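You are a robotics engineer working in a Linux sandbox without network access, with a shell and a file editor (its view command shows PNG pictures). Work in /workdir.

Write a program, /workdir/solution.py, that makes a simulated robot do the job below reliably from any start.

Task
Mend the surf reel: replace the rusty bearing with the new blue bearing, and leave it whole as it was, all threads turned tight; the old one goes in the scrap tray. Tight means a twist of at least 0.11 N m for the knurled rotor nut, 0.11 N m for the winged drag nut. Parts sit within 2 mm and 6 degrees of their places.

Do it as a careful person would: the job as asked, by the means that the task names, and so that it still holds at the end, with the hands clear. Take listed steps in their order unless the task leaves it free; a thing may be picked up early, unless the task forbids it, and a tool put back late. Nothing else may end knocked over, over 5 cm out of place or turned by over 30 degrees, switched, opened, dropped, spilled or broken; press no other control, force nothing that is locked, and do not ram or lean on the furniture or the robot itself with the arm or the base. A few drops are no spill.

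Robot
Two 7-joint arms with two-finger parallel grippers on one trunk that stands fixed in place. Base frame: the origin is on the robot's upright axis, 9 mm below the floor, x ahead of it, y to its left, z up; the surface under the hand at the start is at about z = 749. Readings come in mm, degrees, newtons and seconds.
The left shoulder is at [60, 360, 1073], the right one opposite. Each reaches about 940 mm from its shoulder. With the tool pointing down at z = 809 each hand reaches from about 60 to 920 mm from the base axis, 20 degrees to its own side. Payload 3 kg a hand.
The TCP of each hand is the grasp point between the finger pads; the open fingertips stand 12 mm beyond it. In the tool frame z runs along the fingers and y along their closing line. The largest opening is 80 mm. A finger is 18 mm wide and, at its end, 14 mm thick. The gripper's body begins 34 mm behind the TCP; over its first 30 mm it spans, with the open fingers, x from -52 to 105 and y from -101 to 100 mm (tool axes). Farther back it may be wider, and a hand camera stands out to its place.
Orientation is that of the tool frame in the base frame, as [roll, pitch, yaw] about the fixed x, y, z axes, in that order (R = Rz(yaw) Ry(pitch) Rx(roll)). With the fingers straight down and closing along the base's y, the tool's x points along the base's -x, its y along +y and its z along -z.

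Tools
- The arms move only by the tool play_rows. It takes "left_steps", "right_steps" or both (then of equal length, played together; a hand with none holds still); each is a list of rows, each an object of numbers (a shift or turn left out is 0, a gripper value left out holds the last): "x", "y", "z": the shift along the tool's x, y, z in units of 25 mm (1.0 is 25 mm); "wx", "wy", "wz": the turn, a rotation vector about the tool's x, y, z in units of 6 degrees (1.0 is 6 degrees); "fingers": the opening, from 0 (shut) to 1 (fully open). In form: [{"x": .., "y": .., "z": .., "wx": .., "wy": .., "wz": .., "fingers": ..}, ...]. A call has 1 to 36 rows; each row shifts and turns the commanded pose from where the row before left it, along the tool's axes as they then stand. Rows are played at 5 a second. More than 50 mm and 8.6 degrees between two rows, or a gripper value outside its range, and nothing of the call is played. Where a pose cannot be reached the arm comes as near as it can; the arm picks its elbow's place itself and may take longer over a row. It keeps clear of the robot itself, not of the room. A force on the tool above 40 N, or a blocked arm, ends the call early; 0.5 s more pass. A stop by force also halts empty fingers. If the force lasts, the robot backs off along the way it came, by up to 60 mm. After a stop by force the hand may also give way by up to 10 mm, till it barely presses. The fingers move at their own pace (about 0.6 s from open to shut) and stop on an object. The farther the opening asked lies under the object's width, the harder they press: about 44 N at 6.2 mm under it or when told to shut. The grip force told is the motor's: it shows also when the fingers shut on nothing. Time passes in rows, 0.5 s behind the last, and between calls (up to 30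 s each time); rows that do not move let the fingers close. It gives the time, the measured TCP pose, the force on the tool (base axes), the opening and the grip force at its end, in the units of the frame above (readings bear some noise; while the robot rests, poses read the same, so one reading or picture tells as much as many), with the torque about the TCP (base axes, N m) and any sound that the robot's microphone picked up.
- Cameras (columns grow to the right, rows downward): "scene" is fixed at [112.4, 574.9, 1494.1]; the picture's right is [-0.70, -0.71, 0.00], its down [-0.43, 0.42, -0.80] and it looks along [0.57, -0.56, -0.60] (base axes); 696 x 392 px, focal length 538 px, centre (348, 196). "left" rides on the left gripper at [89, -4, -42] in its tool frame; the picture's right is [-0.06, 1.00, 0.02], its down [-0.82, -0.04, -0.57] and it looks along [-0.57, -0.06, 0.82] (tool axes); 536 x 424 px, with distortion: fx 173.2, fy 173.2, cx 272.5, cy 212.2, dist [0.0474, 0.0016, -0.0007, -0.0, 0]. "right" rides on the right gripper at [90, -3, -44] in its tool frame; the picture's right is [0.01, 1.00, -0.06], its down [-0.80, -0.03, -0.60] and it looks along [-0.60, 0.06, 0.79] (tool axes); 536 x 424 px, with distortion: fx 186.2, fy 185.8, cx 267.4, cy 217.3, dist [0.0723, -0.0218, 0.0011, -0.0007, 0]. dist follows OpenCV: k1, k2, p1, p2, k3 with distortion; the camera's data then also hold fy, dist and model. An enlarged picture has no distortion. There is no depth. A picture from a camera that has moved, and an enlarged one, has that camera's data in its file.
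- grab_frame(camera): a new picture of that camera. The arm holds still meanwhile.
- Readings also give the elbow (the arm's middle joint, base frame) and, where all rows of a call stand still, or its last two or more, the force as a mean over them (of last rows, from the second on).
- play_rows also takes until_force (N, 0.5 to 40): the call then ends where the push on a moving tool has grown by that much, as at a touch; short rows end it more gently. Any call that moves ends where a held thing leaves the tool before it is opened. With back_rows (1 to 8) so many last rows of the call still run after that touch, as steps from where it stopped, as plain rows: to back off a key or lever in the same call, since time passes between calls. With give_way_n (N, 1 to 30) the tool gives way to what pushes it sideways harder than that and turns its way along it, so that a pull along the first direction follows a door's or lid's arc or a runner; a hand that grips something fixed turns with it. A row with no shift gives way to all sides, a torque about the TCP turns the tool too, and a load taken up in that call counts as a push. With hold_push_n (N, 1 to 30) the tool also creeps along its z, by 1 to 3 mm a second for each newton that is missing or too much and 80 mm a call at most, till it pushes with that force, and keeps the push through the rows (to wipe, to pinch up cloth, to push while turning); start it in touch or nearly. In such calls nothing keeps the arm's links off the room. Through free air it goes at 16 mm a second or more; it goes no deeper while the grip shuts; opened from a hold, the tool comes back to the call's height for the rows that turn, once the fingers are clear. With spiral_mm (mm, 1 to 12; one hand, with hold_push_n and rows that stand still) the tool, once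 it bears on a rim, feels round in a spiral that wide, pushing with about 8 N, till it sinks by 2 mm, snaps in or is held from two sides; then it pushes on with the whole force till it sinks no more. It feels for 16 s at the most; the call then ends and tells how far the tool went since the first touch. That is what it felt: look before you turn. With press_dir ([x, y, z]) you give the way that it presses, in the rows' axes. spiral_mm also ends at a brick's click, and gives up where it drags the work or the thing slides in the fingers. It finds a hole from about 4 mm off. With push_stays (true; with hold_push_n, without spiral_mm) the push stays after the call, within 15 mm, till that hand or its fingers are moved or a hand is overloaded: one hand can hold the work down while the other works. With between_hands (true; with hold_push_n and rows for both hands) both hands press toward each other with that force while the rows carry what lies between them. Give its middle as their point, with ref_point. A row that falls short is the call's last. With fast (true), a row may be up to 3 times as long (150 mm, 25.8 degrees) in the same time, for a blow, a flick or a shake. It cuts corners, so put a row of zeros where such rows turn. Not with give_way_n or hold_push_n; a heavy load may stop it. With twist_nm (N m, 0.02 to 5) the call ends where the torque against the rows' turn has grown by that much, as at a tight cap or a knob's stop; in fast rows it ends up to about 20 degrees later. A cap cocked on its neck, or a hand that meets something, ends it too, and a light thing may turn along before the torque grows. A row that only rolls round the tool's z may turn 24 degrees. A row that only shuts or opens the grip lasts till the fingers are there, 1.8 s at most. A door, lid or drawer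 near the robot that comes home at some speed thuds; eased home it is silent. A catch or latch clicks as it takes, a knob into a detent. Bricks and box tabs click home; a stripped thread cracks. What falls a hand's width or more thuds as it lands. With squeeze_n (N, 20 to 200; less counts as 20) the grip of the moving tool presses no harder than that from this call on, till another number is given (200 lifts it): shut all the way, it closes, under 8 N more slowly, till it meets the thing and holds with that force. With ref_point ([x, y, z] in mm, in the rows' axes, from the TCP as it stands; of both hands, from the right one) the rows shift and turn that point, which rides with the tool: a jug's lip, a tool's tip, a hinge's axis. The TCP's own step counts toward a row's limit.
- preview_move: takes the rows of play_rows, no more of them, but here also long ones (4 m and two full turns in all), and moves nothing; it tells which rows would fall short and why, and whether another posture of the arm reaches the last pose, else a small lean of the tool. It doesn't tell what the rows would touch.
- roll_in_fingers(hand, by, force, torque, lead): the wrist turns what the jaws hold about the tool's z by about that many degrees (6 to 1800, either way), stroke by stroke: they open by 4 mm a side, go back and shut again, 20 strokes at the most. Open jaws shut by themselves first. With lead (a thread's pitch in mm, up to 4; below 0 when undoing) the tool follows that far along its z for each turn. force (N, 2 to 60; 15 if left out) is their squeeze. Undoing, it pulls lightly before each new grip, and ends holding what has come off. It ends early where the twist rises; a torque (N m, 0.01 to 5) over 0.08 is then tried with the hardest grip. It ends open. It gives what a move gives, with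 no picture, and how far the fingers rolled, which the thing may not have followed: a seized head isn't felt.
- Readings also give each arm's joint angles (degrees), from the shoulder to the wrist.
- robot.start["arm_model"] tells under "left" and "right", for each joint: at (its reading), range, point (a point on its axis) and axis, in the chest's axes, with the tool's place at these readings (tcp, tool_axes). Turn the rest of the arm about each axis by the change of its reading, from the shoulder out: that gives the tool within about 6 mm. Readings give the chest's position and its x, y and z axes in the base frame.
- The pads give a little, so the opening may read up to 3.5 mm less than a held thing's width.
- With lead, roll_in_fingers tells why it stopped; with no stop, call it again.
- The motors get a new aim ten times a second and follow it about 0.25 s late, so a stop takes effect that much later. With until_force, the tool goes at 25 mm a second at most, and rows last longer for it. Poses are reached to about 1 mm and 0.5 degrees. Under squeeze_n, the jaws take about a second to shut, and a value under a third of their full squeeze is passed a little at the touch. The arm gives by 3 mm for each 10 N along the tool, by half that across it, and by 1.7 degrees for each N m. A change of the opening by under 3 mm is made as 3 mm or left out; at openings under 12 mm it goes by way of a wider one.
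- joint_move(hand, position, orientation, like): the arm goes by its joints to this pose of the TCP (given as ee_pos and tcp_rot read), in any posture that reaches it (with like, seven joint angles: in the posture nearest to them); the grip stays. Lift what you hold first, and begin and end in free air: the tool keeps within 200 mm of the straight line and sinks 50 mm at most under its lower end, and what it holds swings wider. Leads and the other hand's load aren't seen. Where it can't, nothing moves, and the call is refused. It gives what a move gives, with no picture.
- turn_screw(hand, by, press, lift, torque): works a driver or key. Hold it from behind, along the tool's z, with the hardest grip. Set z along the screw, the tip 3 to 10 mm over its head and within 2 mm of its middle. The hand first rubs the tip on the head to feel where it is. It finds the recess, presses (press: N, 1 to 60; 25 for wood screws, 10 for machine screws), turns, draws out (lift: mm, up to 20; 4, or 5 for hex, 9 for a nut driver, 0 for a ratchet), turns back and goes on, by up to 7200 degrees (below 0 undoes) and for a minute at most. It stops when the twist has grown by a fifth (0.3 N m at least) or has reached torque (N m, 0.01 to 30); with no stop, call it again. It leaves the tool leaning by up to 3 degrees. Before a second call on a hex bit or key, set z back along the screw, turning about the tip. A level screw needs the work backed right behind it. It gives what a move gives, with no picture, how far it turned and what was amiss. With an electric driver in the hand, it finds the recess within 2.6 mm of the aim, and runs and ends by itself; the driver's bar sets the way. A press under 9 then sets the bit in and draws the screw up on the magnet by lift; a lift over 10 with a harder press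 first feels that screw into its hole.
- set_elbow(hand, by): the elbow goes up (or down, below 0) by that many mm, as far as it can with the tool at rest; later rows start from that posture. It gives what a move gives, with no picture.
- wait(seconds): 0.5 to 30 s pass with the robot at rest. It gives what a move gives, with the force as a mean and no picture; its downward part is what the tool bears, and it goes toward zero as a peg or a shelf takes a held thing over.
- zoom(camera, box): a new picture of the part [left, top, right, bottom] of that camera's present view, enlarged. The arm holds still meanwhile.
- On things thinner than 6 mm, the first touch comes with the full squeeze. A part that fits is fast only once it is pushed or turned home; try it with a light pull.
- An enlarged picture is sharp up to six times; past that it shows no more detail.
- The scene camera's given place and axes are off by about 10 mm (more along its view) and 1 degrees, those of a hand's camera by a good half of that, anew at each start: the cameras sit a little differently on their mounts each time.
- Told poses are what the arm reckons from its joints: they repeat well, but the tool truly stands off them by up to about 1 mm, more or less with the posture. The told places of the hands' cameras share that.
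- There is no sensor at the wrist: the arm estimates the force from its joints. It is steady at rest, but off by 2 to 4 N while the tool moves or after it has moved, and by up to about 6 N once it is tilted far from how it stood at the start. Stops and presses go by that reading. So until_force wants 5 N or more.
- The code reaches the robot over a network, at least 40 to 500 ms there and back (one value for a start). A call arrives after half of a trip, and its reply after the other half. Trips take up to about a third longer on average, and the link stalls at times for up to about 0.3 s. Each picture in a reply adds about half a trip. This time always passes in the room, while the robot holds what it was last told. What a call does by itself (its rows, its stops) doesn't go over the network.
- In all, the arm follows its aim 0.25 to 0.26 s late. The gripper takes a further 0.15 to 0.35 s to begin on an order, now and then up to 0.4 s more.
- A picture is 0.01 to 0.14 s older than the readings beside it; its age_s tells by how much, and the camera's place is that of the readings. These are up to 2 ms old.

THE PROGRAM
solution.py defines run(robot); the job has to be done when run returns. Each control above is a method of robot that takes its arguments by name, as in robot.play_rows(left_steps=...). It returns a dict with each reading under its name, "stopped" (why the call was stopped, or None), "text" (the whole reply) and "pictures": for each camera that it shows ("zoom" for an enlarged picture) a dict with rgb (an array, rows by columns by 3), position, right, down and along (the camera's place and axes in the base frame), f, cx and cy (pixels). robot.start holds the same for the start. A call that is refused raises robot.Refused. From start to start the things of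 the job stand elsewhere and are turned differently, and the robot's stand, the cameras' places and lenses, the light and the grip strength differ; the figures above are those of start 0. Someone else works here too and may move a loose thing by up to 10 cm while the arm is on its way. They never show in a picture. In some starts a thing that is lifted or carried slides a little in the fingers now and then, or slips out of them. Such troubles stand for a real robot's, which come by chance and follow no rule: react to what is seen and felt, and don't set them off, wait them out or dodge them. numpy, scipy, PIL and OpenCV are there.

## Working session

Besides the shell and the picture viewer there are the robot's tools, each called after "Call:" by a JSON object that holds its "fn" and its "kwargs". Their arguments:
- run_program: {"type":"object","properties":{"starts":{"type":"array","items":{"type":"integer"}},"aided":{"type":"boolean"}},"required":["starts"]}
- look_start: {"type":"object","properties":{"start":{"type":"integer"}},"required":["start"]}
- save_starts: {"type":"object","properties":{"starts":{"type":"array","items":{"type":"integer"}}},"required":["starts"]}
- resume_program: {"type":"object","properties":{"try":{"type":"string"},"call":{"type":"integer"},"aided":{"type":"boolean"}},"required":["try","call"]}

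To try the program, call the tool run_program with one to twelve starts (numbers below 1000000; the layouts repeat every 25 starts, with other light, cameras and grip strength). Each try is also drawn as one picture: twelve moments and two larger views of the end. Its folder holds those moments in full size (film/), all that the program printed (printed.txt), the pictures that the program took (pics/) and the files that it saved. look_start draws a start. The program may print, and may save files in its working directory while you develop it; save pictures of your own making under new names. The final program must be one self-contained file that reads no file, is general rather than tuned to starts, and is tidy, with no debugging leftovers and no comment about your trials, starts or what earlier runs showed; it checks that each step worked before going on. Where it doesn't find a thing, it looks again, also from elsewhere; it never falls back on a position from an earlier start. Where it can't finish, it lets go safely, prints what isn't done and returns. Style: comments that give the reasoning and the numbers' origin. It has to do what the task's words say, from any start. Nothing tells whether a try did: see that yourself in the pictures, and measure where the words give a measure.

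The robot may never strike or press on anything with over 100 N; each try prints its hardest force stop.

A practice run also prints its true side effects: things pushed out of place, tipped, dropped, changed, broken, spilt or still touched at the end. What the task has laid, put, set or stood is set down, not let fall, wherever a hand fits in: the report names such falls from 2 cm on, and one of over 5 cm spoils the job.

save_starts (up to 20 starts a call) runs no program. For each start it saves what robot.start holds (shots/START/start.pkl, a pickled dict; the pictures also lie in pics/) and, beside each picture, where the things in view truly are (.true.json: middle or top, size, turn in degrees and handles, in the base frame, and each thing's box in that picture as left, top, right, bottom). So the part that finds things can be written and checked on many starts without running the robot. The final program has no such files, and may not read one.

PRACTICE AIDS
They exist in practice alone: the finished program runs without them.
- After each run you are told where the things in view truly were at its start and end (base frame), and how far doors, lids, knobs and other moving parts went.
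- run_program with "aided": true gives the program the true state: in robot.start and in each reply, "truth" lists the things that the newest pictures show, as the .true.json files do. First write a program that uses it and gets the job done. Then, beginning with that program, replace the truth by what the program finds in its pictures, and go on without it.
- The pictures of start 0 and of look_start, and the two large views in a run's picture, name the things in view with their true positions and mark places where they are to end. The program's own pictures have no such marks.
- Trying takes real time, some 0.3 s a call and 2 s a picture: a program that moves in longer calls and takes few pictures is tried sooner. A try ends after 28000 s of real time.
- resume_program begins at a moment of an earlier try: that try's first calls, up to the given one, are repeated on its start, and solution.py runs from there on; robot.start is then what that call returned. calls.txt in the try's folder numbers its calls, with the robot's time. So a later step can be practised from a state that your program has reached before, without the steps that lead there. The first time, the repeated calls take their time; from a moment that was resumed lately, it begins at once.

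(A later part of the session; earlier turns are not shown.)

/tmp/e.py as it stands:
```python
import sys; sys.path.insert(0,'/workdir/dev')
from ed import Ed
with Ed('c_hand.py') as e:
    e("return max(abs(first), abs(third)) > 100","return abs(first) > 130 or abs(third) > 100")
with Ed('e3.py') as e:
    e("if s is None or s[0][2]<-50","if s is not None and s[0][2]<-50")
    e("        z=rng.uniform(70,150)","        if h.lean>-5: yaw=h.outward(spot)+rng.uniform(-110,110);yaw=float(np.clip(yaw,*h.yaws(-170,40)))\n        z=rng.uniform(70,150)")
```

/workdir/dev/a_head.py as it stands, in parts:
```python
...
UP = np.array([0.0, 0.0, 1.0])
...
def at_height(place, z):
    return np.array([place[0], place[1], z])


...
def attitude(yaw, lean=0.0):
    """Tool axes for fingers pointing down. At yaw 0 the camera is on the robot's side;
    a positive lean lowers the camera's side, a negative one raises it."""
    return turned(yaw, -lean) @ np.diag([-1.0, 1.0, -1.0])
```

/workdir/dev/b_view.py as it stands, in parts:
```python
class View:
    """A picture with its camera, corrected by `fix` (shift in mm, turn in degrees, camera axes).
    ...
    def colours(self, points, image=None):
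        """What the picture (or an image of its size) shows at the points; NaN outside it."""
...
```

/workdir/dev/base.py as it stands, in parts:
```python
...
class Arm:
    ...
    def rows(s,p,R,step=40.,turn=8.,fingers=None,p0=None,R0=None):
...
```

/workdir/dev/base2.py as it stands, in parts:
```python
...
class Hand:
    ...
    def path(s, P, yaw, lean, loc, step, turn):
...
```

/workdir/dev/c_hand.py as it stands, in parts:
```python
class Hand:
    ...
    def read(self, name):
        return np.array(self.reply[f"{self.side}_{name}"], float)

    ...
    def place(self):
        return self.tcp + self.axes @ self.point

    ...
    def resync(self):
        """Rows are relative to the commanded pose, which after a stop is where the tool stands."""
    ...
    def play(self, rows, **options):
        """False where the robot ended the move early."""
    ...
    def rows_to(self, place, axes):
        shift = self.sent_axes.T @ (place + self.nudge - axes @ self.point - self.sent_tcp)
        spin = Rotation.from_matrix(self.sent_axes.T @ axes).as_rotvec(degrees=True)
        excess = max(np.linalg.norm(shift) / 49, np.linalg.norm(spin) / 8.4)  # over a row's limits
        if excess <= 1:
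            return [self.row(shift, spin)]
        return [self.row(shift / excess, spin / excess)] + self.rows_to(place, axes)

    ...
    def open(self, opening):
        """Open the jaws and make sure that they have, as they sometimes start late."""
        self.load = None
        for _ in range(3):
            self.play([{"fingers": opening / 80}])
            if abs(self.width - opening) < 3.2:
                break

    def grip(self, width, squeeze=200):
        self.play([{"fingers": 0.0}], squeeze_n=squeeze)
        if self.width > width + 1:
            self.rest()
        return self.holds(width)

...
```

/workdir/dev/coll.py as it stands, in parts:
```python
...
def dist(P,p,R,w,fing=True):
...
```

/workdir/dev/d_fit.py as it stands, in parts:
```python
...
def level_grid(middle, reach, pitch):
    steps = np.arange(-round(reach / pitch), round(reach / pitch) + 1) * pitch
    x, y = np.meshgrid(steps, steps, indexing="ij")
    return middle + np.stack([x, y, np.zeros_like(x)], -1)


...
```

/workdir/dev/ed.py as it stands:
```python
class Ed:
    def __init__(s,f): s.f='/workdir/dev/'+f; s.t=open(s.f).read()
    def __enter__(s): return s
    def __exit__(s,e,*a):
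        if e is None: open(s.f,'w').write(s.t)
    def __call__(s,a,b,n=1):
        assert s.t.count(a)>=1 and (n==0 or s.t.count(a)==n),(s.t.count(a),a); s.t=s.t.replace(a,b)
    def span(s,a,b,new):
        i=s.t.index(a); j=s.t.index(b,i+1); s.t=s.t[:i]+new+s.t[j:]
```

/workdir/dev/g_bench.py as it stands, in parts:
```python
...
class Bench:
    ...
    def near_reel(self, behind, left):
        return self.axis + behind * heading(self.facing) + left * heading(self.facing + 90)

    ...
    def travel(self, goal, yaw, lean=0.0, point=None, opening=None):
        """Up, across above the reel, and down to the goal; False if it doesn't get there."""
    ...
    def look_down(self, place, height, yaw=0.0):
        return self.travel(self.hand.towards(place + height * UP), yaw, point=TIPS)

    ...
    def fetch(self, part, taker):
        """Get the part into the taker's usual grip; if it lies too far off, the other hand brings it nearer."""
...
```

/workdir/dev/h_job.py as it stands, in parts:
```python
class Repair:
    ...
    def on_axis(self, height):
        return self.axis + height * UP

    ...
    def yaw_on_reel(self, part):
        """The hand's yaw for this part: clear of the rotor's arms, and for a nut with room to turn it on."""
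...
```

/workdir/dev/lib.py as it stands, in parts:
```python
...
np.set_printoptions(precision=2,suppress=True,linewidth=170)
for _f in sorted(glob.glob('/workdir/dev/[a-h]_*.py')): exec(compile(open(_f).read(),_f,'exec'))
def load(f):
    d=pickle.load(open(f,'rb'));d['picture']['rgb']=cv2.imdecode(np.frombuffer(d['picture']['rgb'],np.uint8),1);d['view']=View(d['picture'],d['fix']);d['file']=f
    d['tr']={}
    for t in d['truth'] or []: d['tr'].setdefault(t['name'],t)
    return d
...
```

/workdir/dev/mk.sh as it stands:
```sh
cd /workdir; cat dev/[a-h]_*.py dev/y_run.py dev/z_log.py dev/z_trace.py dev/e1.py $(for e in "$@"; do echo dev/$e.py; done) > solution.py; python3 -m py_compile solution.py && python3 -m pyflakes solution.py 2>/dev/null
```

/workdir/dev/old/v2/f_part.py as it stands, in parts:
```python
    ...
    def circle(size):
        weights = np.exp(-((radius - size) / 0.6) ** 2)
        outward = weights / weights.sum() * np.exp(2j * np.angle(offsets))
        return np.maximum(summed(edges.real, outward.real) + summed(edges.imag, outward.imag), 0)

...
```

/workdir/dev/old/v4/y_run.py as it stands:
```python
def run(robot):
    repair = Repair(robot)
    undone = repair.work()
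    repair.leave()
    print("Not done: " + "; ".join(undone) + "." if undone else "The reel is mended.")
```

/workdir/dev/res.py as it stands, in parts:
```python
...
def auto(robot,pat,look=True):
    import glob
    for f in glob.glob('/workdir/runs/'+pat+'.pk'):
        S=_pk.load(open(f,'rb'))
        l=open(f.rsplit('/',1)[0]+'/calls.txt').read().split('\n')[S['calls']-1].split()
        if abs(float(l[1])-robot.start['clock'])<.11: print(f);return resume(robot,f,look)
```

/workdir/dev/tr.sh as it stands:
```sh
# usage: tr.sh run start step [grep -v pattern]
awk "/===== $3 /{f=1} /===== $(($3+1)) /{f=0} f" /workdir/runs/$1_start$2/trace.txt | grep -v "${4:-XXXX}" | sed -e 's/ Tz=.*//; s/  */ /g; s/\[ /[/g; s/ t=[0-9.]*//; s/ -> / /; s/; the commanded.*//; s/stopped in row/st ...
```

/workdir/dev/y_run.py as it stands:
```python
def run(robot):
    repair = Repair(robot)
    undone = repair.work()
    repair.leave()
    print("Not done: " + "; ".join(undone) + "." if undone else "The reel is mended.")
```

```bash
cd /workdir; for r in runs/082_* runs/083_* runs/092_* runs/100_*; do grep -n -B3 -A2 "left the tool" $r/trace.txt | sed -e 's/ Tz=.*//; s/  */ /g; s/\[ /[/g; s/ t=[0-9.]*//; s/ -> / /; s/; the commanded.*//; s/ w=.*//' | cut -c1-110 | sed "s|^|$(basename $r) |"; done | grep -v "move \|settle\|grip " | head -150; ls runs/100_start305 | grep -v pkl; grep -n "" runs/100_start305/calls.txt | sed -n 850,856p | cut -c1-400
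```

```text
082_start211 204- pick rotor 4.5 20 True #197 l at=[-0. 0. 84.] y=4 l=0
082_start211 205: | stopped in row 9 (left hand): the held thing left the tool
082_start211 206- travel 0 True #200 l at=[-0.6 -0. 268.1] y=0 l=0
082_start211 207- roll -180 True #203 l at=[0.4 -0.2 268.2] y=-180 l=0
082_start225 174- pick shim -89.0 True #179 l at=[-0.6 -0. 127. ] y=-89 l=0
082_start225 176- | heard: thud
082_start225 177: | stopped in row 15 (left hand): the held thing left the tool
082_start225 178- travel 0.0 True #183 l at=[-140.8 -2. 350.7] y=0 l=0
082_start225 179- travel 0 True #186 l at=[-120.9 -73.6 190.1] y=0 l=0
082_start225 --
082_start225 459- pick rusty bearing 0.0 True #495 l at=[-119.4 -189.9 0. ] y=0 l=0
082_start225 460: | stopped in row 3 (left hand): the held thing left the tool
082_start225 461- travel 0 True #497 l at=[-119.7 -189.5 190. ] y=0 l=0
082_start225 462- roll -180 True #500 l at=[-119.6 -190. 190. ] y=-180 l=0
082_start226 203- pick rotor -3.0 20 True #201 l at=[0. 0. 84.] y=-3 l=0
082_start226 204: | stopped in row 9 (left hand): the held thing left the tool
082_start226 205- travel 0 True #204 l at=[-0. 0.7 268.6] y=0 l=0
082_start226 206- roll -180 True #207 l at=[-0. 0.5 268.1] y=-180 l=0
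082_start227 204- pick rotor -1.5 20 True #201 r at=[-0. -0.1 84. ] y=-2 l=0
082_start227 205: | stopped in row 9 (right hand): the held thing left the tool
082_start227 206- travel 0 True #204 r at=[-0.4 0. 267.9] y=0 l=0
082_start227 207- roll 180 True #207 r at=[0.1 -0. 268. ] y=180 l=0
082_start227 --
082_start227 407: | stopped in row 36 (right hand): the held thing left the tool
082_start227 408- travel 0.0 True #453 r at=[-140.7 3.7 349.7] y=0 l=0
082_start227 409- travel 0 True #456 r at=[-192.7 91.2 189.9] y=0 l=0
082_start227 --
082_start227 765- feel True #853 r at=[-249. -34. 12.1] y=15 l=0
082_start227 766- fetch clicker gear None #853 r at=[-249. -34. 12.1] y=15 l=0
082_start227 767: | stopped in row 6 (right hand): the held thing left the tool
082_start227 769- feel True #858 r at=[-0.4 0.3 131.4] y=88 l=0
082_start228 201- pick rotor -5.0 20 True #201 l at=[0. 0. 84.] y=-5 l=0
082_start228 202: | stopped in row 10 (left hand): the held thing left the tool
082_start228 203- travel 0 True #204 l at=[-0.2 0.2 267.9] y=0 l=0
082_start228 204- roll -180 True #207 l at=[0.2 -0.4 267.7] y=-180 l=0
082_start228 --
082_start228 673- pick rotor -5.0 20 True #737 l at=[0. 0.5 84. ] y=-5 l=0
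082_start228 674: | stopped in row 10 (left hand): the held thing left the tool
082_start228 675- travel 0 True #740 l at=[-0.5 0.3 268.3] y=0 l=0
082_start228 676- roll -180 True #743 l at=[-0.2 0.5 267.8] y=-180 l=0
082_start228 --
082_start228 686- pick rotor -3.0 20 True #751 l at=[0. 0.3 84. ] y=-3 l=0
082_start228 687: | stopped in row 9 (left hand): the held thing left the tool
082_start228 688- travel 0 True #754 l at=[-0.3 0. 267.2] y=0 l=0
082_start228 689- roll -180 True #757 l at=[0.2 0.3 267.9] y=-180 l=0
082_start229 219- pick rotor 7.0 20 True #214 l at=[0. -0.1 84. ] y=7 l=0
082_start229 220: | stopped in row 10 (left hand): the held thing left the tool
082_start229 221- travel 0 True #217 l at=[-0.1 -0. 268.4] y=0 l=0
082_start229 222- roll -180 True #220 l at=[0. -0.4 268.3] y=-180 l=0
082_start229 --
082_start229 810- feel True #881 l at=[-130.8 99.1 12.2] y=-30 l=0
082_start229 811- fetch shim None #881 l at=[-130.8 99.1 12.2] y=-30 l=0
082_start229 812: | stopped in row 6 (left hand): the held thing left the tool
082_start229 814- feel True #886 l at=[0.2 0.1 136.6] y=-83 l=0
082_start230 207- pick rotor 1.0 20 True #200 l at=[-0. 0.5 84. ] y=1 l=0
082_start230 208: | stopped in row 7 (left hand): the held thing left the tool
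082_start230 209- travel 0 True #203 l at=[-0.1 0.1 268.5] y=0 l=0
082_start230 210- roll -180 True #206 l at=[-0.4 -0.3 267.6] y=-180 l=0
082_start231 194- pick rotor -2.0 20 True #191 l at=[0. 0.1 84. ] y=-2 l=0
082_start231 195: | stopped in row 7 (left hand): the held thing left the tool
082_start231 196- travel 0 True #194 l at=[-0.4 -0.1 268.1] y=0 l=0
082_start231 197- roll -180 True #197 l at=[-0.5 -0.5 268.1] y=-180 l=0
082_start233 238- pick rotor 0.5 20 True #225 l at=[-0. 0.1 84. ] y=0 l=0
082_start233 239: | stopped in row 8 (left hand): the held thing left the tool
082_start233 240- travel 0 True #228 l at=[-0. 0.3 267.9] y=0 l=0
082_start233 241- roll -180 True #231 l at=[-0.1 0.3 268.2] y=-180 l=0
082_start234 207- pick rotor 0.5 20 True #198 r at=[0. -0.2 84. ] y=1 l=0
082_start234 208: | stopped in row 9 (right hand): the held thing left the tool
082_start234 209- travel 0 True #201 r at=[0.3 -0.2 267.5] y=0 l=0
082_start234 210- roll 180 True #204 r at=[0.4 -0.5 267.9] y=180 l=0
082_start235 204- pick rotor -3.5 20 True #206 l at=[0. 0.1 84. ] y=-4 l=0
082_start235 205: | stopped in row 8 (left hand): the held thing left the tool
082_start235 206- travel 0 True #209 l at=[0.2 -0.1 268.4] y=0 l=0
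082_start235 207- roll -180 True #212 l at=[0. 0. 267.9] y=-180 l=0
083_start161 219- pick rotor 4.0 20 True #193 l at=[0. -0. 84.] y=4 l=0
083_start161 220: | stopped in row 9 (left hand): the held thing left the tool
083_start161 221- travel 0 True #196 l at=[-0.3 0.1 267.8] y=0 l=0
083_start161 222- roll -180 True #199 l at=[-0.2 -0.3 267.9] y=-180 l=0
083_start234 214- pick rotor 0.5 20 True #187 r at=[0. -0.4 84. ] y=0 l=0
083_start234 215: | stopped in row 9 (right hand): the held thing left the tool
083_start234 216- travel 0 True #190 r at=[-0.3 -0.4 267.8] y=0 l=0
083_start234 217- roll 180 True #193 r at=[0.8 -0.7 267.7] y=180 l=0
083_start250 229- pick rotor 1.0 20 True #208 l at=[0. -0.3 84. ] y=1 l=0
083_start250 230: | stopped in row 8 (left hand): the held thing left the tool
083_start250 231- travel 0 True #211 l at=[0.4 -0.1 268.3] y=0 l=0
083_start250 232- roll -180 True #214 l at=[0.6 0.1 268.1] y=-180 l=0
083_start251 229- pick rotor -3.0 20 True #207 l at=[0. 0.2 84. ] y=-3 l=0
083_start251 230: | stopped in row 9 (left hand): the held thing left the tool
083_start251 231- travel 0 True #210 l at=[0.1 0.8 268.2] y=0 l=0
083_start251 232- roll -180 True #213 l at=[-0.1 0.2 268.2] y=-180 l=0
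083_start251 --
083_start251 344- pick rotor nut -93.0 True #392 l at=[0. -0. 111.4] y=-93 l=0
083_start251 346- | heard: thud
083_start251 347: | stopped in row 17 (left hand): the held thing left the tool
083_start251 348- travel 0.0 True #396 l at=[-139.6 7.8 350.5] y=0 l=0
083_start251 349- TRUTH None knurled rotor nut [-0.1 0. 112.8] [-154.1 53. 6.8] -23.0 0
083_start252 330- pick rotor nut 88.5 True #380 r at=[-0.3 0. 111.4] y=88 l=0
083_start252 332: | stopped in row 33 (right hand): the held thing left the tool
083_start252 333- travel 0.0 True #385 r at=[-139.4 4. 350.1] y=0 l=0
083_start252 334- TRUTH None knurled rotor nut [-0.3 -0.4 112.5] [-122.3 102.6 5.5] -4.0 0
083_start252 --
083_start252 481- feel True #511 r at=[-121.9 -19.2 11.1] y=45 l=0
083_start252 482- fetch blue bearing None #511 r at=[-121.9 -19.2 11.1] y=45 l=0
083_start252 483- | heard: thud
083_start252 484: | stopped in row 18 (right hand): the held thing left the tool
083_start252 486- feel True #516 r at=[-0.3 -0. 134.2] y=-2 l=0
083_start252 --
083_start252 734- feel True #743 r at=[-140. -289.8 11.6] y=1 l=0
083_start252 735- fetch rotor None #743 r at=[-140. -289.8 11.6] y=1 l=0
083_start252 736- | heard: thud
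083_start252 737: | stopped in row 15 (right hand): the held thing left the tool
083_start252 739- feel True #748 r at=[-0.1 0.2 97.6] y=-2 l=0
083_start253 221- pick rotor -5.0 20 True #201 l at=[0. 0.2 84. ] y=-5 l=0
083_start253 222: | stopped in row 10 (left hand): the held thing left the tool
083_start253 223- travel 0 True #204 l at=[-0.9 -0.2 268.3] y=0 l=0
083_start253 224- roll -180 True #207 l at=[-0.2 0.1 267.2] y=-180 l=0
083_start253 --
083_start253 557- fetch retainer None #568 l at=[-189.4 179.9 11.7] y=-138 l=-35
083_start253 559- | heard: thud
083_start253 560: | stopped (left hand): the held thing left the tool
083_start253 561- unwind 1010.4 None #570 l at=[-68.6 176.1 380.2] y=-0 l=0
083_start254 221- pick rotor 7.0 20 True #199 l at=[-0. 0.2 84. ] y=7 l=0
083_start254 222: | stopped in row 10 (left hand): the held thing left the tool
083_start254 223- travel 0 True #202 l at=[-0.1 -0.5 268.6] y=0 l=0
083_start254 224- roll -180 True #205 l at=[0.2 0.4 267.7] y=-180 l=0
083_start254 --
083_start254 699- pick rotor 7.0 20 True #740 l at=[-0. 0.1 84. ] y=7 l=0
083_start254 700: | stopped in row 10 (left hand): the held thing left the tool
083_start254 701- travel 0 True #743 l at=[-0.4 -0.1 267.7] y=0 l=0
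083_start254 702- roll -180 True #746 l at=[-0.5 -0.5 268.2] y=-180 l=0
083_start258 266- pick rotor 1.0 20 True #232 l at=[0. -0.4 84. ] y=1 l=0
083_start258 267: | stopped in row 7 (left hand): the held thing left the tool
083_start258 268- travel 0 True #235 l at=[0.4 0.5 268.6] y=0 l=0
083_start258 269- roll -180 True #238 l at=[0.1 0.2 268.1] y=-180 l=0
083_start260 210- pick rotor -3.5 20 True #193 l at=[0. 0.2 84. ] y=-3 l=0
083_start260 211: | stopped in row 8 (left hand): the held thing left the tool
083_start260 212- travel 0 True #196 l at=[-0.6 0.6 267.7] y=0 l=0
083_start260 213- roll -180 True #199 l at=[-0.4 -0.2 267.9] y=-180 l=0
083_start260 --
083_start260 368- pick retainer -137.4 True #410 l at=[0.3 -0.3 91. ] y=-137 l=-35
083_start260 370: | stopped in row 17 (left hand): the held thing left the tool
083_start260 371- travel 0.0 True #414 l at=[-140.1 8.6 350. ] y=0 l=0
083_start260 372- TRUTH None bearing retainer [0.4 0.1 96.3] [-110.6 157.1 5.3] -84.0 0
083_start260 --
083_start260 498- feel True #530 l at=[-73.9 24.9 9.7] y=-15 l=0
083_start260 499- fetch blue bearing None #530 l at=[-73.9 24.9 9.7] y=-15 l=0
083_start260 500: | stopped in row 8 (left hand): the held thing left the tool
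083_start260 502- feel True #535 l at=[0.3 -0.2 133.9] y=-4 l=0
083_start260 --
083_start260 644- feel True #638 l at=[-179. -9.2 12.6] y=0 l=0
calls.txt
film
film.png
pics
printed.txt
solution.py
state01.pk
state02.pk
state03.pk
state04.pk
state05.pk
state06.pk
state07.pk
state08.pk
state09.pk
state10.pk
state11.pk
state12.pk
state13.pk
state14.pk
state15.pk
state16.pk
state17.pk
state18.pk
state19.pk
trace.txt
850:850 1701.4 s play_rows
851:851 1702.6 s play_rows
852:852 1707.4 s play_rows
853:853 1708.8 s play_rows
854:854 1709.7 s play_rows
855:855 1710.5 s play_rows
856:856 1713.9 s play_rows
```

```bash
cd /workdir; cat dev/res.py; for r in runs/083_start260 runs/092_start282 runs/092_start283 runs/092_start252; do grep -B1 -A1 "left the tool" $r/trace.txt | sed -e 's/ Tz=.*//; s/  */ /g; s/\[ /[/g; s/ t=[0-9.]*//; s/ -> / /; s/; the commanded.*//; s/ w=.*//' | cut -c1-110 | tail -7; echo; done; grep TRUTH runs/092_start283/trace.txt | sed 's/ *TRUTH None //; s/\[.*//;s/None.*//' | sort | uniq -c; python3 -c "
import pickle
for s in (304,309,311,307,302):
  print(s,[pickle.load(open(f'runs/100_start{s}/state{k}.pk','rb'))['calls'] for k in (13,15)])"
```

```text
def resume(robot,f,look=True):
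    S=_pk.load(open(f,'rb'));robot.start['pictures']={}
    now=dict(robot.start)
    for side,fix,yaw,lean,point,pose,pic in S['hands']:
        robot.start['pictures'][side]={**pic,'rgb':np.zeros((424,536,3))}
    job=_S['job']=Repair(_Robot(robot));H={h.side:h for h in job.hands};job.hands=[]
    for side,fix,yaw,lean,point,pose,pic in S['hands']:
        h=H[side];h.reply=now;h.fix,h.first_pose=fix,pose;job.hands.append(h)
        robot.start.update({side+'_ee_pos':list(pose[0]),side+'_tcp_rot':[180,0,180],side+'_joint angles':[10,-3,5,104,0,79,15]})
    vars(job).update(S['job']);job.hand=job.hands[0]
    for a,v in S['parts'].items(): vars(getattr(job,a)).update(v)
    job.rotor.grip=job.by_arm(job.hand.sign)
    job.bench=b=Bench(job.hands,job.axis,S['facing'],[getattr(job,a) for a in S['parts']]);b.tray=S['tray']
    if look: b.use(job.hand);b.survey()
    return job
def auto(robot,pat,look=True):
    import glob
    for f in glob.glob('/workdir/runs/'+pat+'.pk'):
        S=_pk.load(open(f,'rb'))
        l=open(f.rsplit('/',1)[0]+'/calls.txt').read().split('\n')[S['calls']-1].split()
        if abs(float(l[1])-robot.start['clock'])<.11: print(f);return resume(robot,f,look)
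 fetch blue bearing None #530 l at=[-73.9 24.9 9.7] y=-15 l=0
 | stopped in row 8 (left hand): the held thing left the tool
 move -3.5 0.0 True #535 l at=[0.3 -0.2 133.9] y=-4 l=0
--
 | heard: thud
 | stopped in row 11 (left hand): the held thing left the tool
 | heard: thud

 pick rotor 5.0 20 True #186 r at=[0. -0.1 84. ] y=5 l=0
 | stopped in row 9 (right hand): the held thing left the tool
 travel 0 True #189 r at=[-0. -0.1 268.2] y=0 l=0
--
 | heard: thud
 | stopped in row 12 (right hand): the held thing left the tool
 | heard: thud, thud

 fetch rotor nut None #648 l at=[-130.6 169.6 11.6] y=0 l=0
 | stopped in row 5 (left hand): the held thing left the tool
 move -44.0 0.0 True #653 l at=[0. -0.3 121.4] y=-44 l=0
--
 | heard: thud
 | stopped in row 20 (left hand): the held thing left the tool
 travel -180 True #705 l at=[-172.9 160.1 190. ] y=-180 l=0

 | heard: thud
 | stopped in row 14 (right hand): the held thing left the tool
 travel 0.0 True #396 r at=[-140.3 3.2 349.7] y=0 l=0
--
 move True #699 r at=[-170.3 116.8 190.5] y=-90 l=24
 | stopped in row 25 (right hand): the held thing left the tool
 travel 180 True #703 r at=[-170.5 117.2 189.8] y=180 l=0

      3 bearing retainer 
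      2 blue bearing 
      1 brass drive gear 
      1 bronze click wheel 
      2 clicker gear 
      1 fly reel spool 
      1 gear bridge 
      1 gear cover 
      7 knurled rotor nut 
      1 pinion gear 
      1 red sealed bearing 
      3 red spool shim 
      3 rusty bearing 
      1 scrap tray 
      1 surf reel leaflet 
      8 surf reel rotor 
      3 surf reel spool 
      3 winged drag nut 
      1 wooden grip 
304 [542, 609]
309 [523, 590]
311 [512, 553]
307 [746, 785]
302 [506, 556]
```

```bash
cd /workdir; cat dev/lib.py; cat > /tmp/sv.py <<'E'
import sys,glob,pickle,cv2,numpy as np
sys.path.insert(0,'/workdir/dev')
exec(''.join(open(f).read() for f in sorted(glob.glob('/workdir/dev/[a-h]_*.py'))))
ims=[]
for s in range(300,312):
    S=pickle.load(open(f'/workdir/runs/100_start{s}/state05.pk','rb'));ax=S['job']['axis']
    for f in sorted(glob.glob(f'/workdir/runs/100_start{s}/v*_10-*.pkl')):
        d=pickle.load(open(f,'rb'))
        if d['kind']=='plain': break
    p=d['picture'];p['rgb']=cv2.imdecode(np.frombuffer(p['rgb'],np.uint8),1)
    v=View(p,d['fix']);g=level_grid(ax,500,2.5);im=np.nan_to_num(v.colours(g))[::-1,::-1,::-1].astype(np.uint8).copy()
    for k in range(0,401,40):
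        for j in range(0,401,40): cv2.circle(im,(k,j),1,(0,0,255),-1)
    cv2.putText(im,f'{s} {ax[0]:.0f} {ax[1]:.0f}',(5,75),0,.5,(0,255,0));ims.append(im[60:])
cv2.imwrite('/tmp/sv.png',np.vstack([np.hstack(ims[i:i+4]) for i in (0,4,8)]))
E
python3 /tmp/sv.py
```

```text
import glob,pickle,os,sys,json
import numpy as np,cv2
from PIL import Image
np.set_printoptions(precision=2,suppress=True,linewidth=170)
for _f in sorted(glob.glob('/workdir/dev/[a-h]_*.py')): exec(compile(open(_f).read(),_f,'exec'))
def load(f):
    d=pickle.load(open(f,'rb'));d['picture']['rgb']=cv2.imdecode(np.frombuffer(d['picture']['rgb'],np.uint8),1);d['view']=View(d['picture'],d['fix']);d['file']=f
    d['tr']={}
    for t in d['truth'] or []: d['tr'].setdefault(t['name'],t)
    return d
def loads(pat): return [load(f) for f in sorted(glob.glob('/workdir/runs/'+pat+'.pkl'))]
def sheet(ims,cols,w=268,out='/workdir/pics/m.png',labels=None):
    ims=[np.clip(np.nan_to_num(i),0,255).astype(np.uint8) for i in ims];ims=[i if i.ndim==3 else np.dstack([i]*3) for i in ims]
    h=int(ims[0].shape[0]*w/ims[0].shape[1]);ims=[cv2.resize(i,(w,h),interpolation=cv2.INTER_AREA if w<i.shape[1] else cv2.INTER_CUBIC) for i in ims]
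    for i,l in zip(ims,labels or []): cv2.putText(i,str(l),(2,12),0,.45,(255,255,0),1)
    while len(ims)%cols: ims.append(ims[0]*0)
    Image.fromarray(np.vstack([np.hstack(ims[i:i+cols]) for i in range(0,len(ims),cols)])).save(out)
def truth(n):
    o={}
    for f in glob.glob(f'/workdir/shots/{n}/**/*.true.json',recursive=True):
        d=json.load(open(f)); d=d if isinstance(d,list) else d.get('things',d)
        for t in d: o.setdefault(t['name'],t)
    return o
def start(n): return pickle.load(open(f'/workdir/shots/{n}/start.pkl','rb'))
def dots(im,view,P,col=(255,0,255)):
    for u,v in view.project(np.asarray(P).reshape(-1,3)):
        if 0<=u<im.shape[1]-1 and 0<=v<im.shape[0]-1: im[int(round(v)),int(round(u))]=col
    return im
class _R: start=start(1)
JOB=Repair(_R);PARTS={p.name:p for p in vars(JOB).values() if isinstance(p,Part)}
```

View /tmp/sv.png

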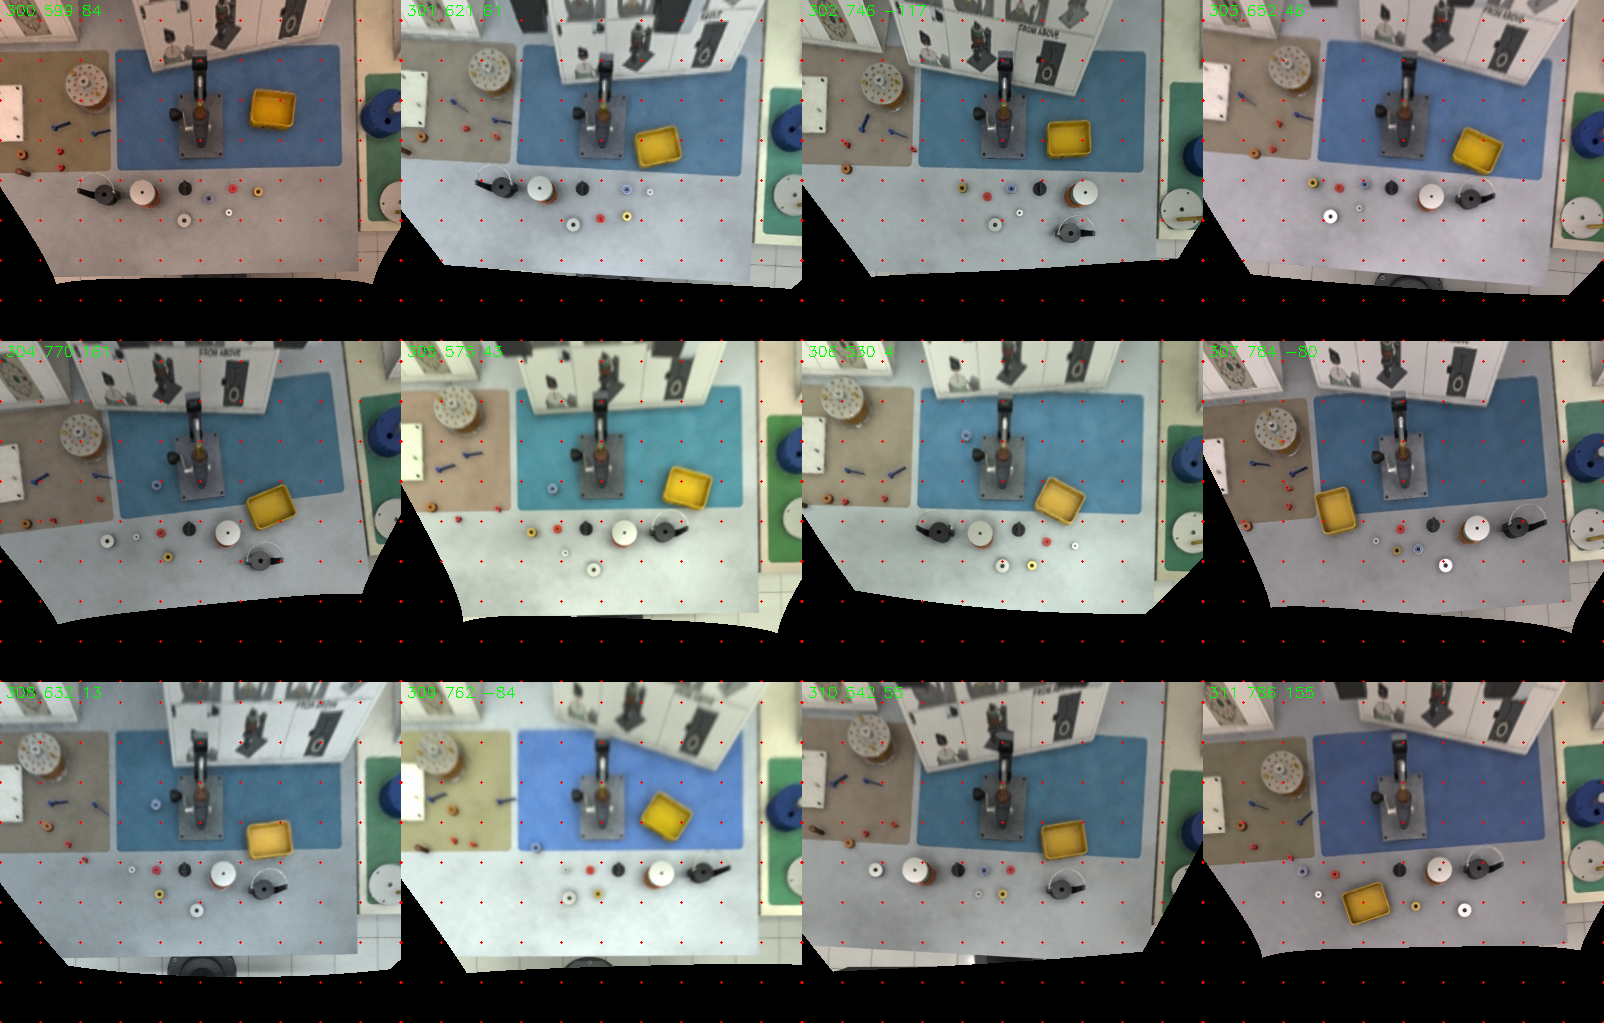

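```bash
cd /workdir; cat > dev/e12.py <<'E'
import os
NAMES={'drag nut':'winged drag nut','spool':'surf reel spool','shim':'red spool shim','clicker gear':'clicker gear','rotor nut':'knurled rotor nut','rotor':'surf reel rotor','retainer':'bearing retainer','rusty bearing':'rusty bearing','blue bearing':'blue bearing'}
def drop(job,part,a,b,d,step=16):
    h=job.hand;B=job.bench;yaw=job.yaw_on_reel(part)
    B.travel(a,yaw,part.grip.lean);op=h.load.opening;h.load=None
    n=math.ceil(np.linalg.norm(b-a)/step);rows=[]
    P=np.linspace(a,b,n+1)
    for p in P[1:]: rows+=h.rows_to(p,attitude(yaw,part.grip.lean))
    k=min(int(d*n),n-1);rows[k]['fingers']=op/80
    h.play(rows[:k+4]+[{}]*10);h.resync();return P[k+1]
def where(job,part):
    h=job.hand;B=job.bench
    B.look_down(B.near_reel(-140,0),350)
    for cam in (h.side,'scene'):
        for t in job.robot.grab_frame(camera=cam).get('truth') or []:
            if t['name']==NAMES[part.name]: return np.array(t['centre']),t.get('tilt')
    return None,None
def run(robot):
    job=auto(robot,'100_start*/state15') or auto(robot,'100_start*/state1[23]');h=job.hand;B=job.bench
    rng=np.random.default_rng(int.from_bytes(os.urandom(4),'little'))
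    alive=[p for p in B.parts if p.place is not None and p not in (job.drag_nut,job.rotor)]
    for n in range(40):
        if not alive: break
        part=alive[n%len(alive)]
        try: B.fetch(part,h)
        except Stuck as e: print('UNRECOVERED',part.name,e);alive.remove(part);continue
        kind='VFR'[rng.integers(3)];d=rng.uniform()
        try:
            if kind=='V':
                a=B.near_reel(40,-130) if np.linalg.norm(B.tray.mean(0)-B.near_reel(40,-130))>110 else at_height(h.aim,job.axis[2]);at=drop(job,part,a+50*UP,a+190*UP,d)
            else:
                a=B.near_reel(*{'F':(-120,0),'R':(0,-120),'L':(0,120)}[kind]);at=drop(job,part,a+190*UP,job.on_axis(190),d)
        except Slipped: print('slip');continue
        c,tilt=where(job,part)
        if c is None or c[2]<job.axis[2]-40: print(kind,part.name,(at-job.axis).round(),'LOST',c);alive.remove(part);part.place=job.axis+(-2000,0,0);continue
        print(kind,part.name,(at-job.axis).round(),(c-job.axis).round(),tilt,'d=%.0f'%math.dist(c[:2],at[:2]),flush=True)
        part.place=at_height(c,job.axis[2])
E
sh dev/mk.sh res e12
```

```text
(no output)
```

Call:
{"fn": "resume_program", "kwargs": {"try": "100_start311", "call": 553, "aided": true}}

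```text
start 311: the program ran to its end; ended at 3512 s after 1183 calls; force stops 1, the hardest at 49 N; side effects: surf rusty was dropped, not set down; picture: runs/101_start311/film.png
truly, at the start (base frame, mm): blue bearing middle [662.0, 402.0, 752.0], turned -20.0 degrees; surf reel rotor middle [794.0, 155.0, 859.0], turned -86.0 degrees; surf reel spool middle [786.0, 154.0, 879.0], turned -86.0 degrees; winged drag nut middle [786.0, 154.0, 915.0], turned 108.0 degrees; scrap tray top [582.0, 244.0, 751.0], turned 108.0 degrees; scrap tray middle [582.0, 244.0, 758.0], turned 108.0 degrees; red pawl middle [695.0, 434.0, 751.0], turned 34.0 degrees
truly, at the end (base frame, mm): bearing retainer middle [786.0, 154.0, 843.0], turned -68.0 degrees; surf reel rotor middle [657.0, -42.0, 772.0], turned -83.0 degrees; clicker gear middle [783.0, 82.0, 750.0], turned -120.0 degrees; red spool shim middle [805.0, 87.0, 749.0], turned -95.0 degrees; knurled rotor nut middle [494.0, -60.0, 757.0], turned -124.0 degrees; winged drag nut middle [647.0, 186.0, 756.0], turned 154.0 degrees; rusty bearing middle [942.0, 22.0, 758.0], turned 179.0 degrees; scrap tray top [579.0, 248.0, 751.0], turned 111.0 degrees; bronze click wheel middle [776.0, 556.0, 750.0], turned -33.0 degrees; pawl spring middle [826.0, 513.0, 751.0], turned 160.0 degrees; red pawl middle [724.0, 526.0, 751.0], turned -52.0 degrees; wooden grip middle [709.0, 699.0, 759.0], turned -63.0 degrees; fly reel spool middle [891.0, 439.0, 767.0], turned -73.0 degrees; red pawl middle [695.0, 434.0, 751.0], turned 34.0 degrees; pawl spring middle [797.0, 398.0, 751.0], turned -138.0 degrees; fly reel leaflet middle [1096.0, 688.0, 880.0], turned -86.0 degrees
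/workdir/runs/100_start311/state15.pk
F spool [-45.  -4. 190.] [-230.  413.   27.] 93 d=456
R shim [  6. -75. 190.] [ 12. -67.   0.] 0 d=10
R clicker gear [  6. -75. 190.] [ -1. -72.   4.] 30 d=8
F rotor nut [-45.  -4. 190.] [-292. -214.    8.] 90 d=325
F rusty bearing [-60.  -5. 190.] [-255.  -25.    3.] 0 d=197
!! 1562.6  left hand out of reach, approached as far as the a
V spool [  50. -126.   66.] [ 11. -83.  25.] 6 d=59
UNRECOVERED shim the shim wasn't found
V rusty bearing [  50. -126.   81.] [-139.  -13.  349.] 0 d=221
V spool [  50. -126.  128.] [-140.  -12.  333.] 0 d=222
UNRECOVERED clicker gear the spool wasn't found
!! 2559.3  stopped in row 4 (left hand): the force on the too
UNRECOVERED rotor nut the spool wasn't found
UNRECOVERED rusty bearing the rusty bearing wasn't found
UNRECOVERED spool the spool wasn't found
```

```bash
cd /workdir; sed -e 's/ Tz=.*//; s/  */ /g; s/\[ /[/g; s/ t=[0-9.]*//; s/ -> / /; s/; the commanded.*//; s/ g=.*//' runs/101_start311/trace.txt | grep -v "move \|settle\|roll\|feel" | cut -c1-120 | sed -n 95,200p; ls runs/101_start311/*.pkl | wc -l
```

```text
 travel -180 True #140 l at=[49.8 324.2 190.4] y=-180 l=0 w=31.6
 spot (0, 0) 0.0 0.02 0.08 [166.7 351.9] [223.4 346.3]
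 sight spool 0.0 #145 l at=[49.5 324.5 190. ] y=0 l=0 w=31.6
 travel 0 True #146 l at=[-274.7 429.6 259.8] y=0 l=0 w=31.6
 spot (0, 0) 0.0 0.04 [-189.7 463.4]
 spot (0, 0) 0.0 0.05 [-344.5 485.1]
 spot (0, 0) 0.0 0.02 [-335.7 380.3]
 spot (0, 0) 0.0 0.02 [-173.5 416. ]
 travel 0 True #149 l at=[-125.4 441.8 260. ] y=0 l=0 w=31.6
 spot (0, 0) 0.0 0.08 [-27. 467.6]
 spot (0, 0) 0.0 0.08 [-152. 513.6]
 spot (0, 0) 0.0 0.09 [-155.6 442.8]
 spot (0, 0) 0.0 0.05 [-26.5 395.3]
 travel 0 True #152 l at=[-263. 280. 259.6] y=0 l=0 w=31.6
 spot (0, 0) 0.0 0.0 [-216.2 378. ]
 spot (0, 0) 0.0 0.03 [-333.7 295.1]
 spot (0, 0) 0.0 0.03 [-273.8 182.5]
 spot (0, 0) 0.0 0.05 [-173. 176.]
 travel 0 True #155 l at=[-113. 292.3 260.9] y=0 l=0 w=31.6
 spot (0, 0) 0.0 0.06 [-72.6 380.6]
 spot (0, 0) 0.0 0.03 [-135.3 302.1]
 spot (0, 0) 0.0 0.04 [-131.2 256. ]
 spot (0, 0) 0.0 0.09 [-72.6 249.2]
 travel 0 True #158 l at=[8.7 449.5 261. ] y=0 l=0 w=31.6
 spot (0, 0) 0.0 0.08 [61.3 476.8]
 spot (0, 0) 0.0 0.22 [-6.9 468.9]
 spot (0, 0) 0.0 0.1 [24.8 420.7]
 spot (0, 0) 0.0 0.11 [25.1 420.8]
 travel 0 True #161 l at=[-250.5 131.3 259.5] y=0 l=0 w=31.6
 spot (0, 0) 0.0 0.06 [-161.7 142.7]
 spot (0, 0) 0.0 0.04 [-261.2 164.2]
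 spot (0, 0) 0.0 0.04 [-266.3 41.2]
 spot (0, 0) 0.0 0.03 [-149.5 118.6]
 travel 0 True #164 l at=[36.1 305.2 260.1] y=0 l=0 w=31.6
 spot (0, 0) 0.0 0.17 [82.3 301.6]
 spot (0, 0) 0.0 0.1 [0.9 399.2]
 spot (0, 0) 0.0 0.11 [14.9 270.1]
 spot (0, 0) 0.0 0.16 [79. 275.1]
 travel 0 True #167 l at=[-100.9 144. 259.5] y=0 l=0 w=31.6
 spot (0, 0) 0.0 0.12 [-73.1 241. ]
 spot (0, 0) 0.0 0.06 [-158.4 162.9]
 spot (0, 0) 0.0 0.07 [-119.4 85.4]
 spot (0, 0) 0.0 0.06 [-39.9 43.4]
 travel 0 True #170 l at=[48.3 155.2 261. ] y=0 l=0 w=31.6
 spot (0, 0) 0.0 0.2 [83.1 259.3]
 spot (0, 0) 0.0 0.15 [28.4 251.5]
 spot (0, 0) 0.0 0.02 [-21.6 50.2]
 spot (0, 0) 0.0 0.08 [70.6 49.5]
 travel 0 True #173 l at=[-238.3 -18.5 259.9] y=0 l=0 w=31.6
 spot (0, 0) 0.0 0.1 [-149.8 37.2]
 spot (0, 0) 0.0 0.1 [-246.3 -14.6]
 spot (0, 0) 0.0 0.09 [-246.8 -32.5]
 spot (0, 0) 0.0 0.08 [-244.3 -16.8]
 travel 0 True #176 l at=[-88. -6.5 260.1] y=0 l=0 w=31.6
 spot (0, 0) 0.0 0.03 [-21.1 15.4]
 spot (0, 0) 0.0 0.12 [-117.6 64.7]
 spot (0, 0) 0.0 0.11 [-111.7 -4.7]
 spot (0, 0) 0.0 0.06 [-27. -41.2]
 travel 0 True #180 l at=[29.6 14.7 260.4] y=0 l=0 w=31.6
 spot (0, 0) 0.0 0.1 [63.5 27.4]
 spot (0, 0) 0.0 0.1 [63.4 27. ]
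 spot (0, 0) 0.0 0.06 [52.7 -28.8]
 spot (0, 0) 0.0 0.01 [59.7 -14.4]
 travel -90 True #183 l at=[-275. 429.2 260.1] y=-90 l=0 w=31.6
 spot (93, 0) 327.0 0.71 [-195.2 474.9]
 spot (0, 0) 0.0 0.08 [-359.6 492.4]
 spot (0, 0) 0.0 0.08 [-353. 414.9]
 spot (0, 0) 0.0 0.05 [-226. 429.7]
 travel -180 True #186 l at=[-195.5 474.5 190.1] y=-180 l=0 w=31.6
 spot (93, 0) 327.0 0.74 0.73 [-194.6 474.6] [-194.6 474.3]
 sight spool 0.74 #191 l at=[-195.5 473.8 189.9] y=0 l=0 w=31.6
 travel 0.0 True #192 l at=[-140.2 -11.9 350.1] y=0 l=0 w=31.6
 travel -33.0 0 66.5 True #197 l at=[-194.2 473.4 39.6] y=-33 l=0 w=66.6
 grip 0 200 False #202 l at=[-194.7 475. 0.4] y=-33 l=0 w=56.4
 pick spool -33.0 True #202 l at=[-194.4 474.8 0. ] y=-33 l=0 w=56.4
 travel 90.0 0 True #206 l at=[-130.3 -79.9 12.7] y=90 l=0 w=56.4
 lower spool 90.0 0 True #208 l at=[-130.3 -80.1 2.3] y=90 l=0 w=66.4
 set_down spool 90.0 None #208 l at=[-130.3 -80.1 2.3] y=90 l=0 w=66.4
 stand_up spool None #208 l at=[-130.3 -80.1 2.3] y=90 l=0 w=66.4
 travel 0 True #209 l at=[-130.5 -78.9 189.9] y=0 l=0 w=66.4
 TRUTH None surf reel spool [-194.4 474.3 27.1] [-134.4 -81.7 27.1] 0.0 93
 spot (93, 0) 90.0 0.76 0.7 [-133. -81.9] [-132.9 -81.9]
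 sight spool 0.73 #214 l at=[-130.8 -79.9 190.5] y=-180 l=0 w=66.4
 travel 0.0 True #215 l at=[-140.8 -10.6 350.4] y=0 l=0 w=66.4
 travel -90.0 24 66.5 True #220 l at=[-133.2 -82. 42.9] y=-90 l=24 w=66.4
 grip 0 200 False #223 l at=[-133.1 -81.7 0.5] y=-90 l=24 w=56.4
 pick spool -90.0 True #223 l at=[-133.1 -81.9 -0. ] y=-90 l=24 w=56.4
 travel -138.1 -60 True #227 l at=[-120. -189.4 12.6] y=-138 l=-60 w=56.4
 lower spool -138.1 -60 True #229 l at=[-120.3 -189.7 -0.6] y=-138 l=-60 w=66.4
 set_down spool -45 -60 None #229 l at=[-120.3 -189.7 -0.6] y=-138 l=-60 w=66.4
 stand_up spool None #229 l at=[-120.3 -189.7 -0.6] y=-138 l=-60 w=66.4
 travel -180 True #230 l at=[-120.6 -189.7 190.1] y=-180 l=0 w=66.4
 TRUTH None surf reel spool [-134.4 -81.7 27.1] [-127.4 -195.7 22.1] -59.0 0
 TRUTH None brass drive gear None [-67.4 -583.7 3.1] -113.0 0
 spot (0, 0) 0.0 0.86 0.86 [-125.6 -195.1] [-127.2 -195. ]
 sight spool 0.86 #235 l at=[-120.6 -189.7 190.1] y=0 l=0 w=66.4
 travel 0.0 0.0 70 True #238 l at=[-126.6 -194.5 15.5] y=0 l=0 w=70.4
 grip 54 200 True #241 l at=[-126.2 -195.5 -0.2] y=0 l=0 w=53.6
 pick spool 0.0 True #241 l at=[-126.4 -195.5 0. ] y=0 l=0 w=53.6
 fetch spool None #242 l at=[-126.4 -195.5 11.6] y=0 l=0 w=53.6
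 | left hand out of reach, approached as far as the arm can: row 21 (row 21: the arm is stretched; short by 4.0 mm and 0
 | left hand out of reach, approached as far as the arm can: row 1 (row 1: the arm is stretched; short by 12.0 mm and 0.
 unwind 1059.7 None #246 l at=[-311.5 190.2 358.9] y=0 l=0 w=53.3
 | left hand out of reach, approached as far as the arm can: row 28 (row 28: the arm is stretched; short by 8.0 mm and 0
 travel 4.5 0.0 False #247 l at=[9.6 -91.4 201.9] y=4 l=-0 w=53.2
 | left hand out of reach, approached as far as the arm can: row 1 (row 1: the arm is stretched; short by 37.0 mm and 0.
316
```

```bash
cd /workdir; python3 - <<'E'
import sys
sys.path.insert(0,'/workdir/dev')
from ed import Ed
with Ed('e12.py') as e:
    e("p not in (job.drag_nut,job.rotor)]","p not in (job.drag_nut,job.rotor,job.shim,job.gear)];rng.shuffle(alive)")
    e("part=alive[n%len(alive)]","part=alive[0]")
    e("a=B.near_reel(40,-130) if np.linalg.norm(B.tray.mean(0)-B.near_reel(40,-130))>110 else at_height(h.aim,job.axis[2]);","a=home;")
    e("    for n in range(40):","    home=job.rotor_nut.place.copy()\n    for n in range(40):")
    e("kind='VFR'[rng.integers(3)]","kind='VFFRRL'[rng.integers(6)]")
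E
sh dev/mk.sh res e12; python3 -c "
import pickle
for s in (300,301,303,305,306,308,310):
  print(s,[pickle.load(open(f'runs/100_start{s}/state{k}.pk','rb'))['calls'] for k in (13,15)])"
```

```text
300 [534, 574]
301 [530, 609]
303 [520, 566]
305 [525, 573]
306 [524, 590]
308 [549, 592]
310 [589, 626]
```

Call:
{"fn": "resume_program", "kwargs": {"try": "100_start303", "call": 566, "aided": true}}

```text
start 303: the program ran to its end; ended at 2585 s after 758 calls; force stops 0; side effects: fly spring1 tipped; fly spring1 was pushed out of place; surf spool was dropped, not set down; picture: runs/102_start303/film.png
truly, at the start (base frame, mm): blue bearing middle [540.0, 142.0, 739.0], turned 134.0 degrees; surf reel rotor middle [661.0, 46.0, 845.0], turned -95.0 degrees; surf reel spool middle [652.0, 47.0, 866.0], turned -95.0 degrees; winged drag nut middle [652.0, 47.0, 901.0], turned -116.0 degrees; scrap tray top [618.0, -129.0, 737.0], turned -114.0 degrees; red pawl middle [627.0, 371.0, 737.0], turned -20.0 degrees; pawl spring middle [709.0, 295.0, 737.0], turned 162.0 degrees; bronze click wheel middle [617.0, 416.0, 737.0], turned -115.0 degrees; red pawl middle [691.0, 356.0, 737.0], turned -2.0 degrees; scrap tray middle [618.0, -129.0, 744.0], turned -114.0 degrees
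truly, at the end (base frame, mm): 
/workdir/runs/100_start303/state15.pk
V spool [-110.  220.  128.] [-108.  221.   24.] 0 d=2
F spool [-30.   3. 190.] [-211.   39.   24.] 180 d=185
R spool [ -3. -30. 190.] [ -41. -200.   32.] 93 d=175
L spool [  9. 105. 190.] [213. 161.  28.] 93 d=211
V spool [-110.  220.  143.] [-110.  220.   24.] 0 d=0
R spool [ -1. -15. 190.] LOST None
!! 2087.5  left hand out of reach, approached as far as the a
solution.py:861: RuntimeWarning: invalid value encountered in scalar divide
  share = (one - other) @ base / (base @ base)
UNRECOVERED rusty bearing the rusty bearing can't be picked up
L rotor nut [  9. 105. 190.] LOST None
```

Call:
{"fn": "resume_program", "kwargs": {"try": "100_start303", "call": 566, "aided": true}}

```text
start 303: the program ran to its end; ended at 3314 s after 1002 calls; force stops 0; side effects: surf spool on the floor; picture: runs/103_start303/film.png
truly, at the start (base frame, mm): blue bearing middle [540.0, 142.0, 739.0], turned 134.0 degrees; surf reel rotor middle [661.0, 46.0, 845.0], turned -95.0 degrees; surf reel spool middle [652.0, 47.0, 866.0], turned -95.0 degrees; winged drag nut middle [652.0, 47.0, 901.0], turned -116.0 degrees; scrap tray top [618.0, -129.0, 737.0], turned -114.0 degrees; red pawl middle [627.0, 371.0, 737.0], turned -20.0 degrees; pawl spring middle [709.0, 295.0, 737.0], turned 162.0 degrees; bronze click wheel middle [617.0, 416.0, 737.0], turned -115.0 degrees; red pawl middle [691.0, 356.0, 737.0], turned -2.0 degrees; scrap tray middle [618.0, -129.0, 744.0], turned -114.0 degrees
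truly, at the end (base frame, mm): surf reel rotor middle [661.0, 47.0, 845.0], turned -92.0 degrees; clicker gear middle [482.0, 156.0, 736.0], turned -1.0 degrees; red spool shim middle [532.0, 207.0, 736.0], turned -1.0 degrees; surf reel spool middle [166.0, 215.0, 18.0], turned 154.0 degrees; knurled rotor nut middle [639.0, 56.0, 850.0], turned -165.0 degrees; winged drag nut middle [522.0, 88.0, 743.0], turned -177.0 degrees; rusty bearing middle [732.0, 4.0, 750.0], turned -159.0 degrees; scrap tray top [613.0, -143.0, 737.0], turned -114.0 degrees; scrap tray middle [613.0, -143.0, 744.0], turned -114.0 degrees
/workdir/runs/100_start303/state15.pk
F rotor nut [-105.    9.  190.] [-91. 123.  10.] 90 d=114
L rotor nut [  8.  90. 190.] [ 2. 71. 10.] 90 d=20
V rotor nut [-110.  220.   81.] [-71. 219.   6.] 180 d=39
F rotor nut [-30.   3. 190.] [-45.   2.  15.] 88 d=15
L rotor nut [  3.  30. 190.] [ -4.  12. 116.] 90 d=19
UNRECOVERED rotor nut the rotor nut wasn't found
R rusty bearing [ -1. -15. 190.] [ -1. -17. 111.] 0 d=2
UNRECOVERED rusty bearing the rusty bearing wasn't found
R spool [ -4. -45. 190.] [  65. -356.   28.] 93 d=319
F spool [-75.   7. 190.] LOST [166. 215.  18.]
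```

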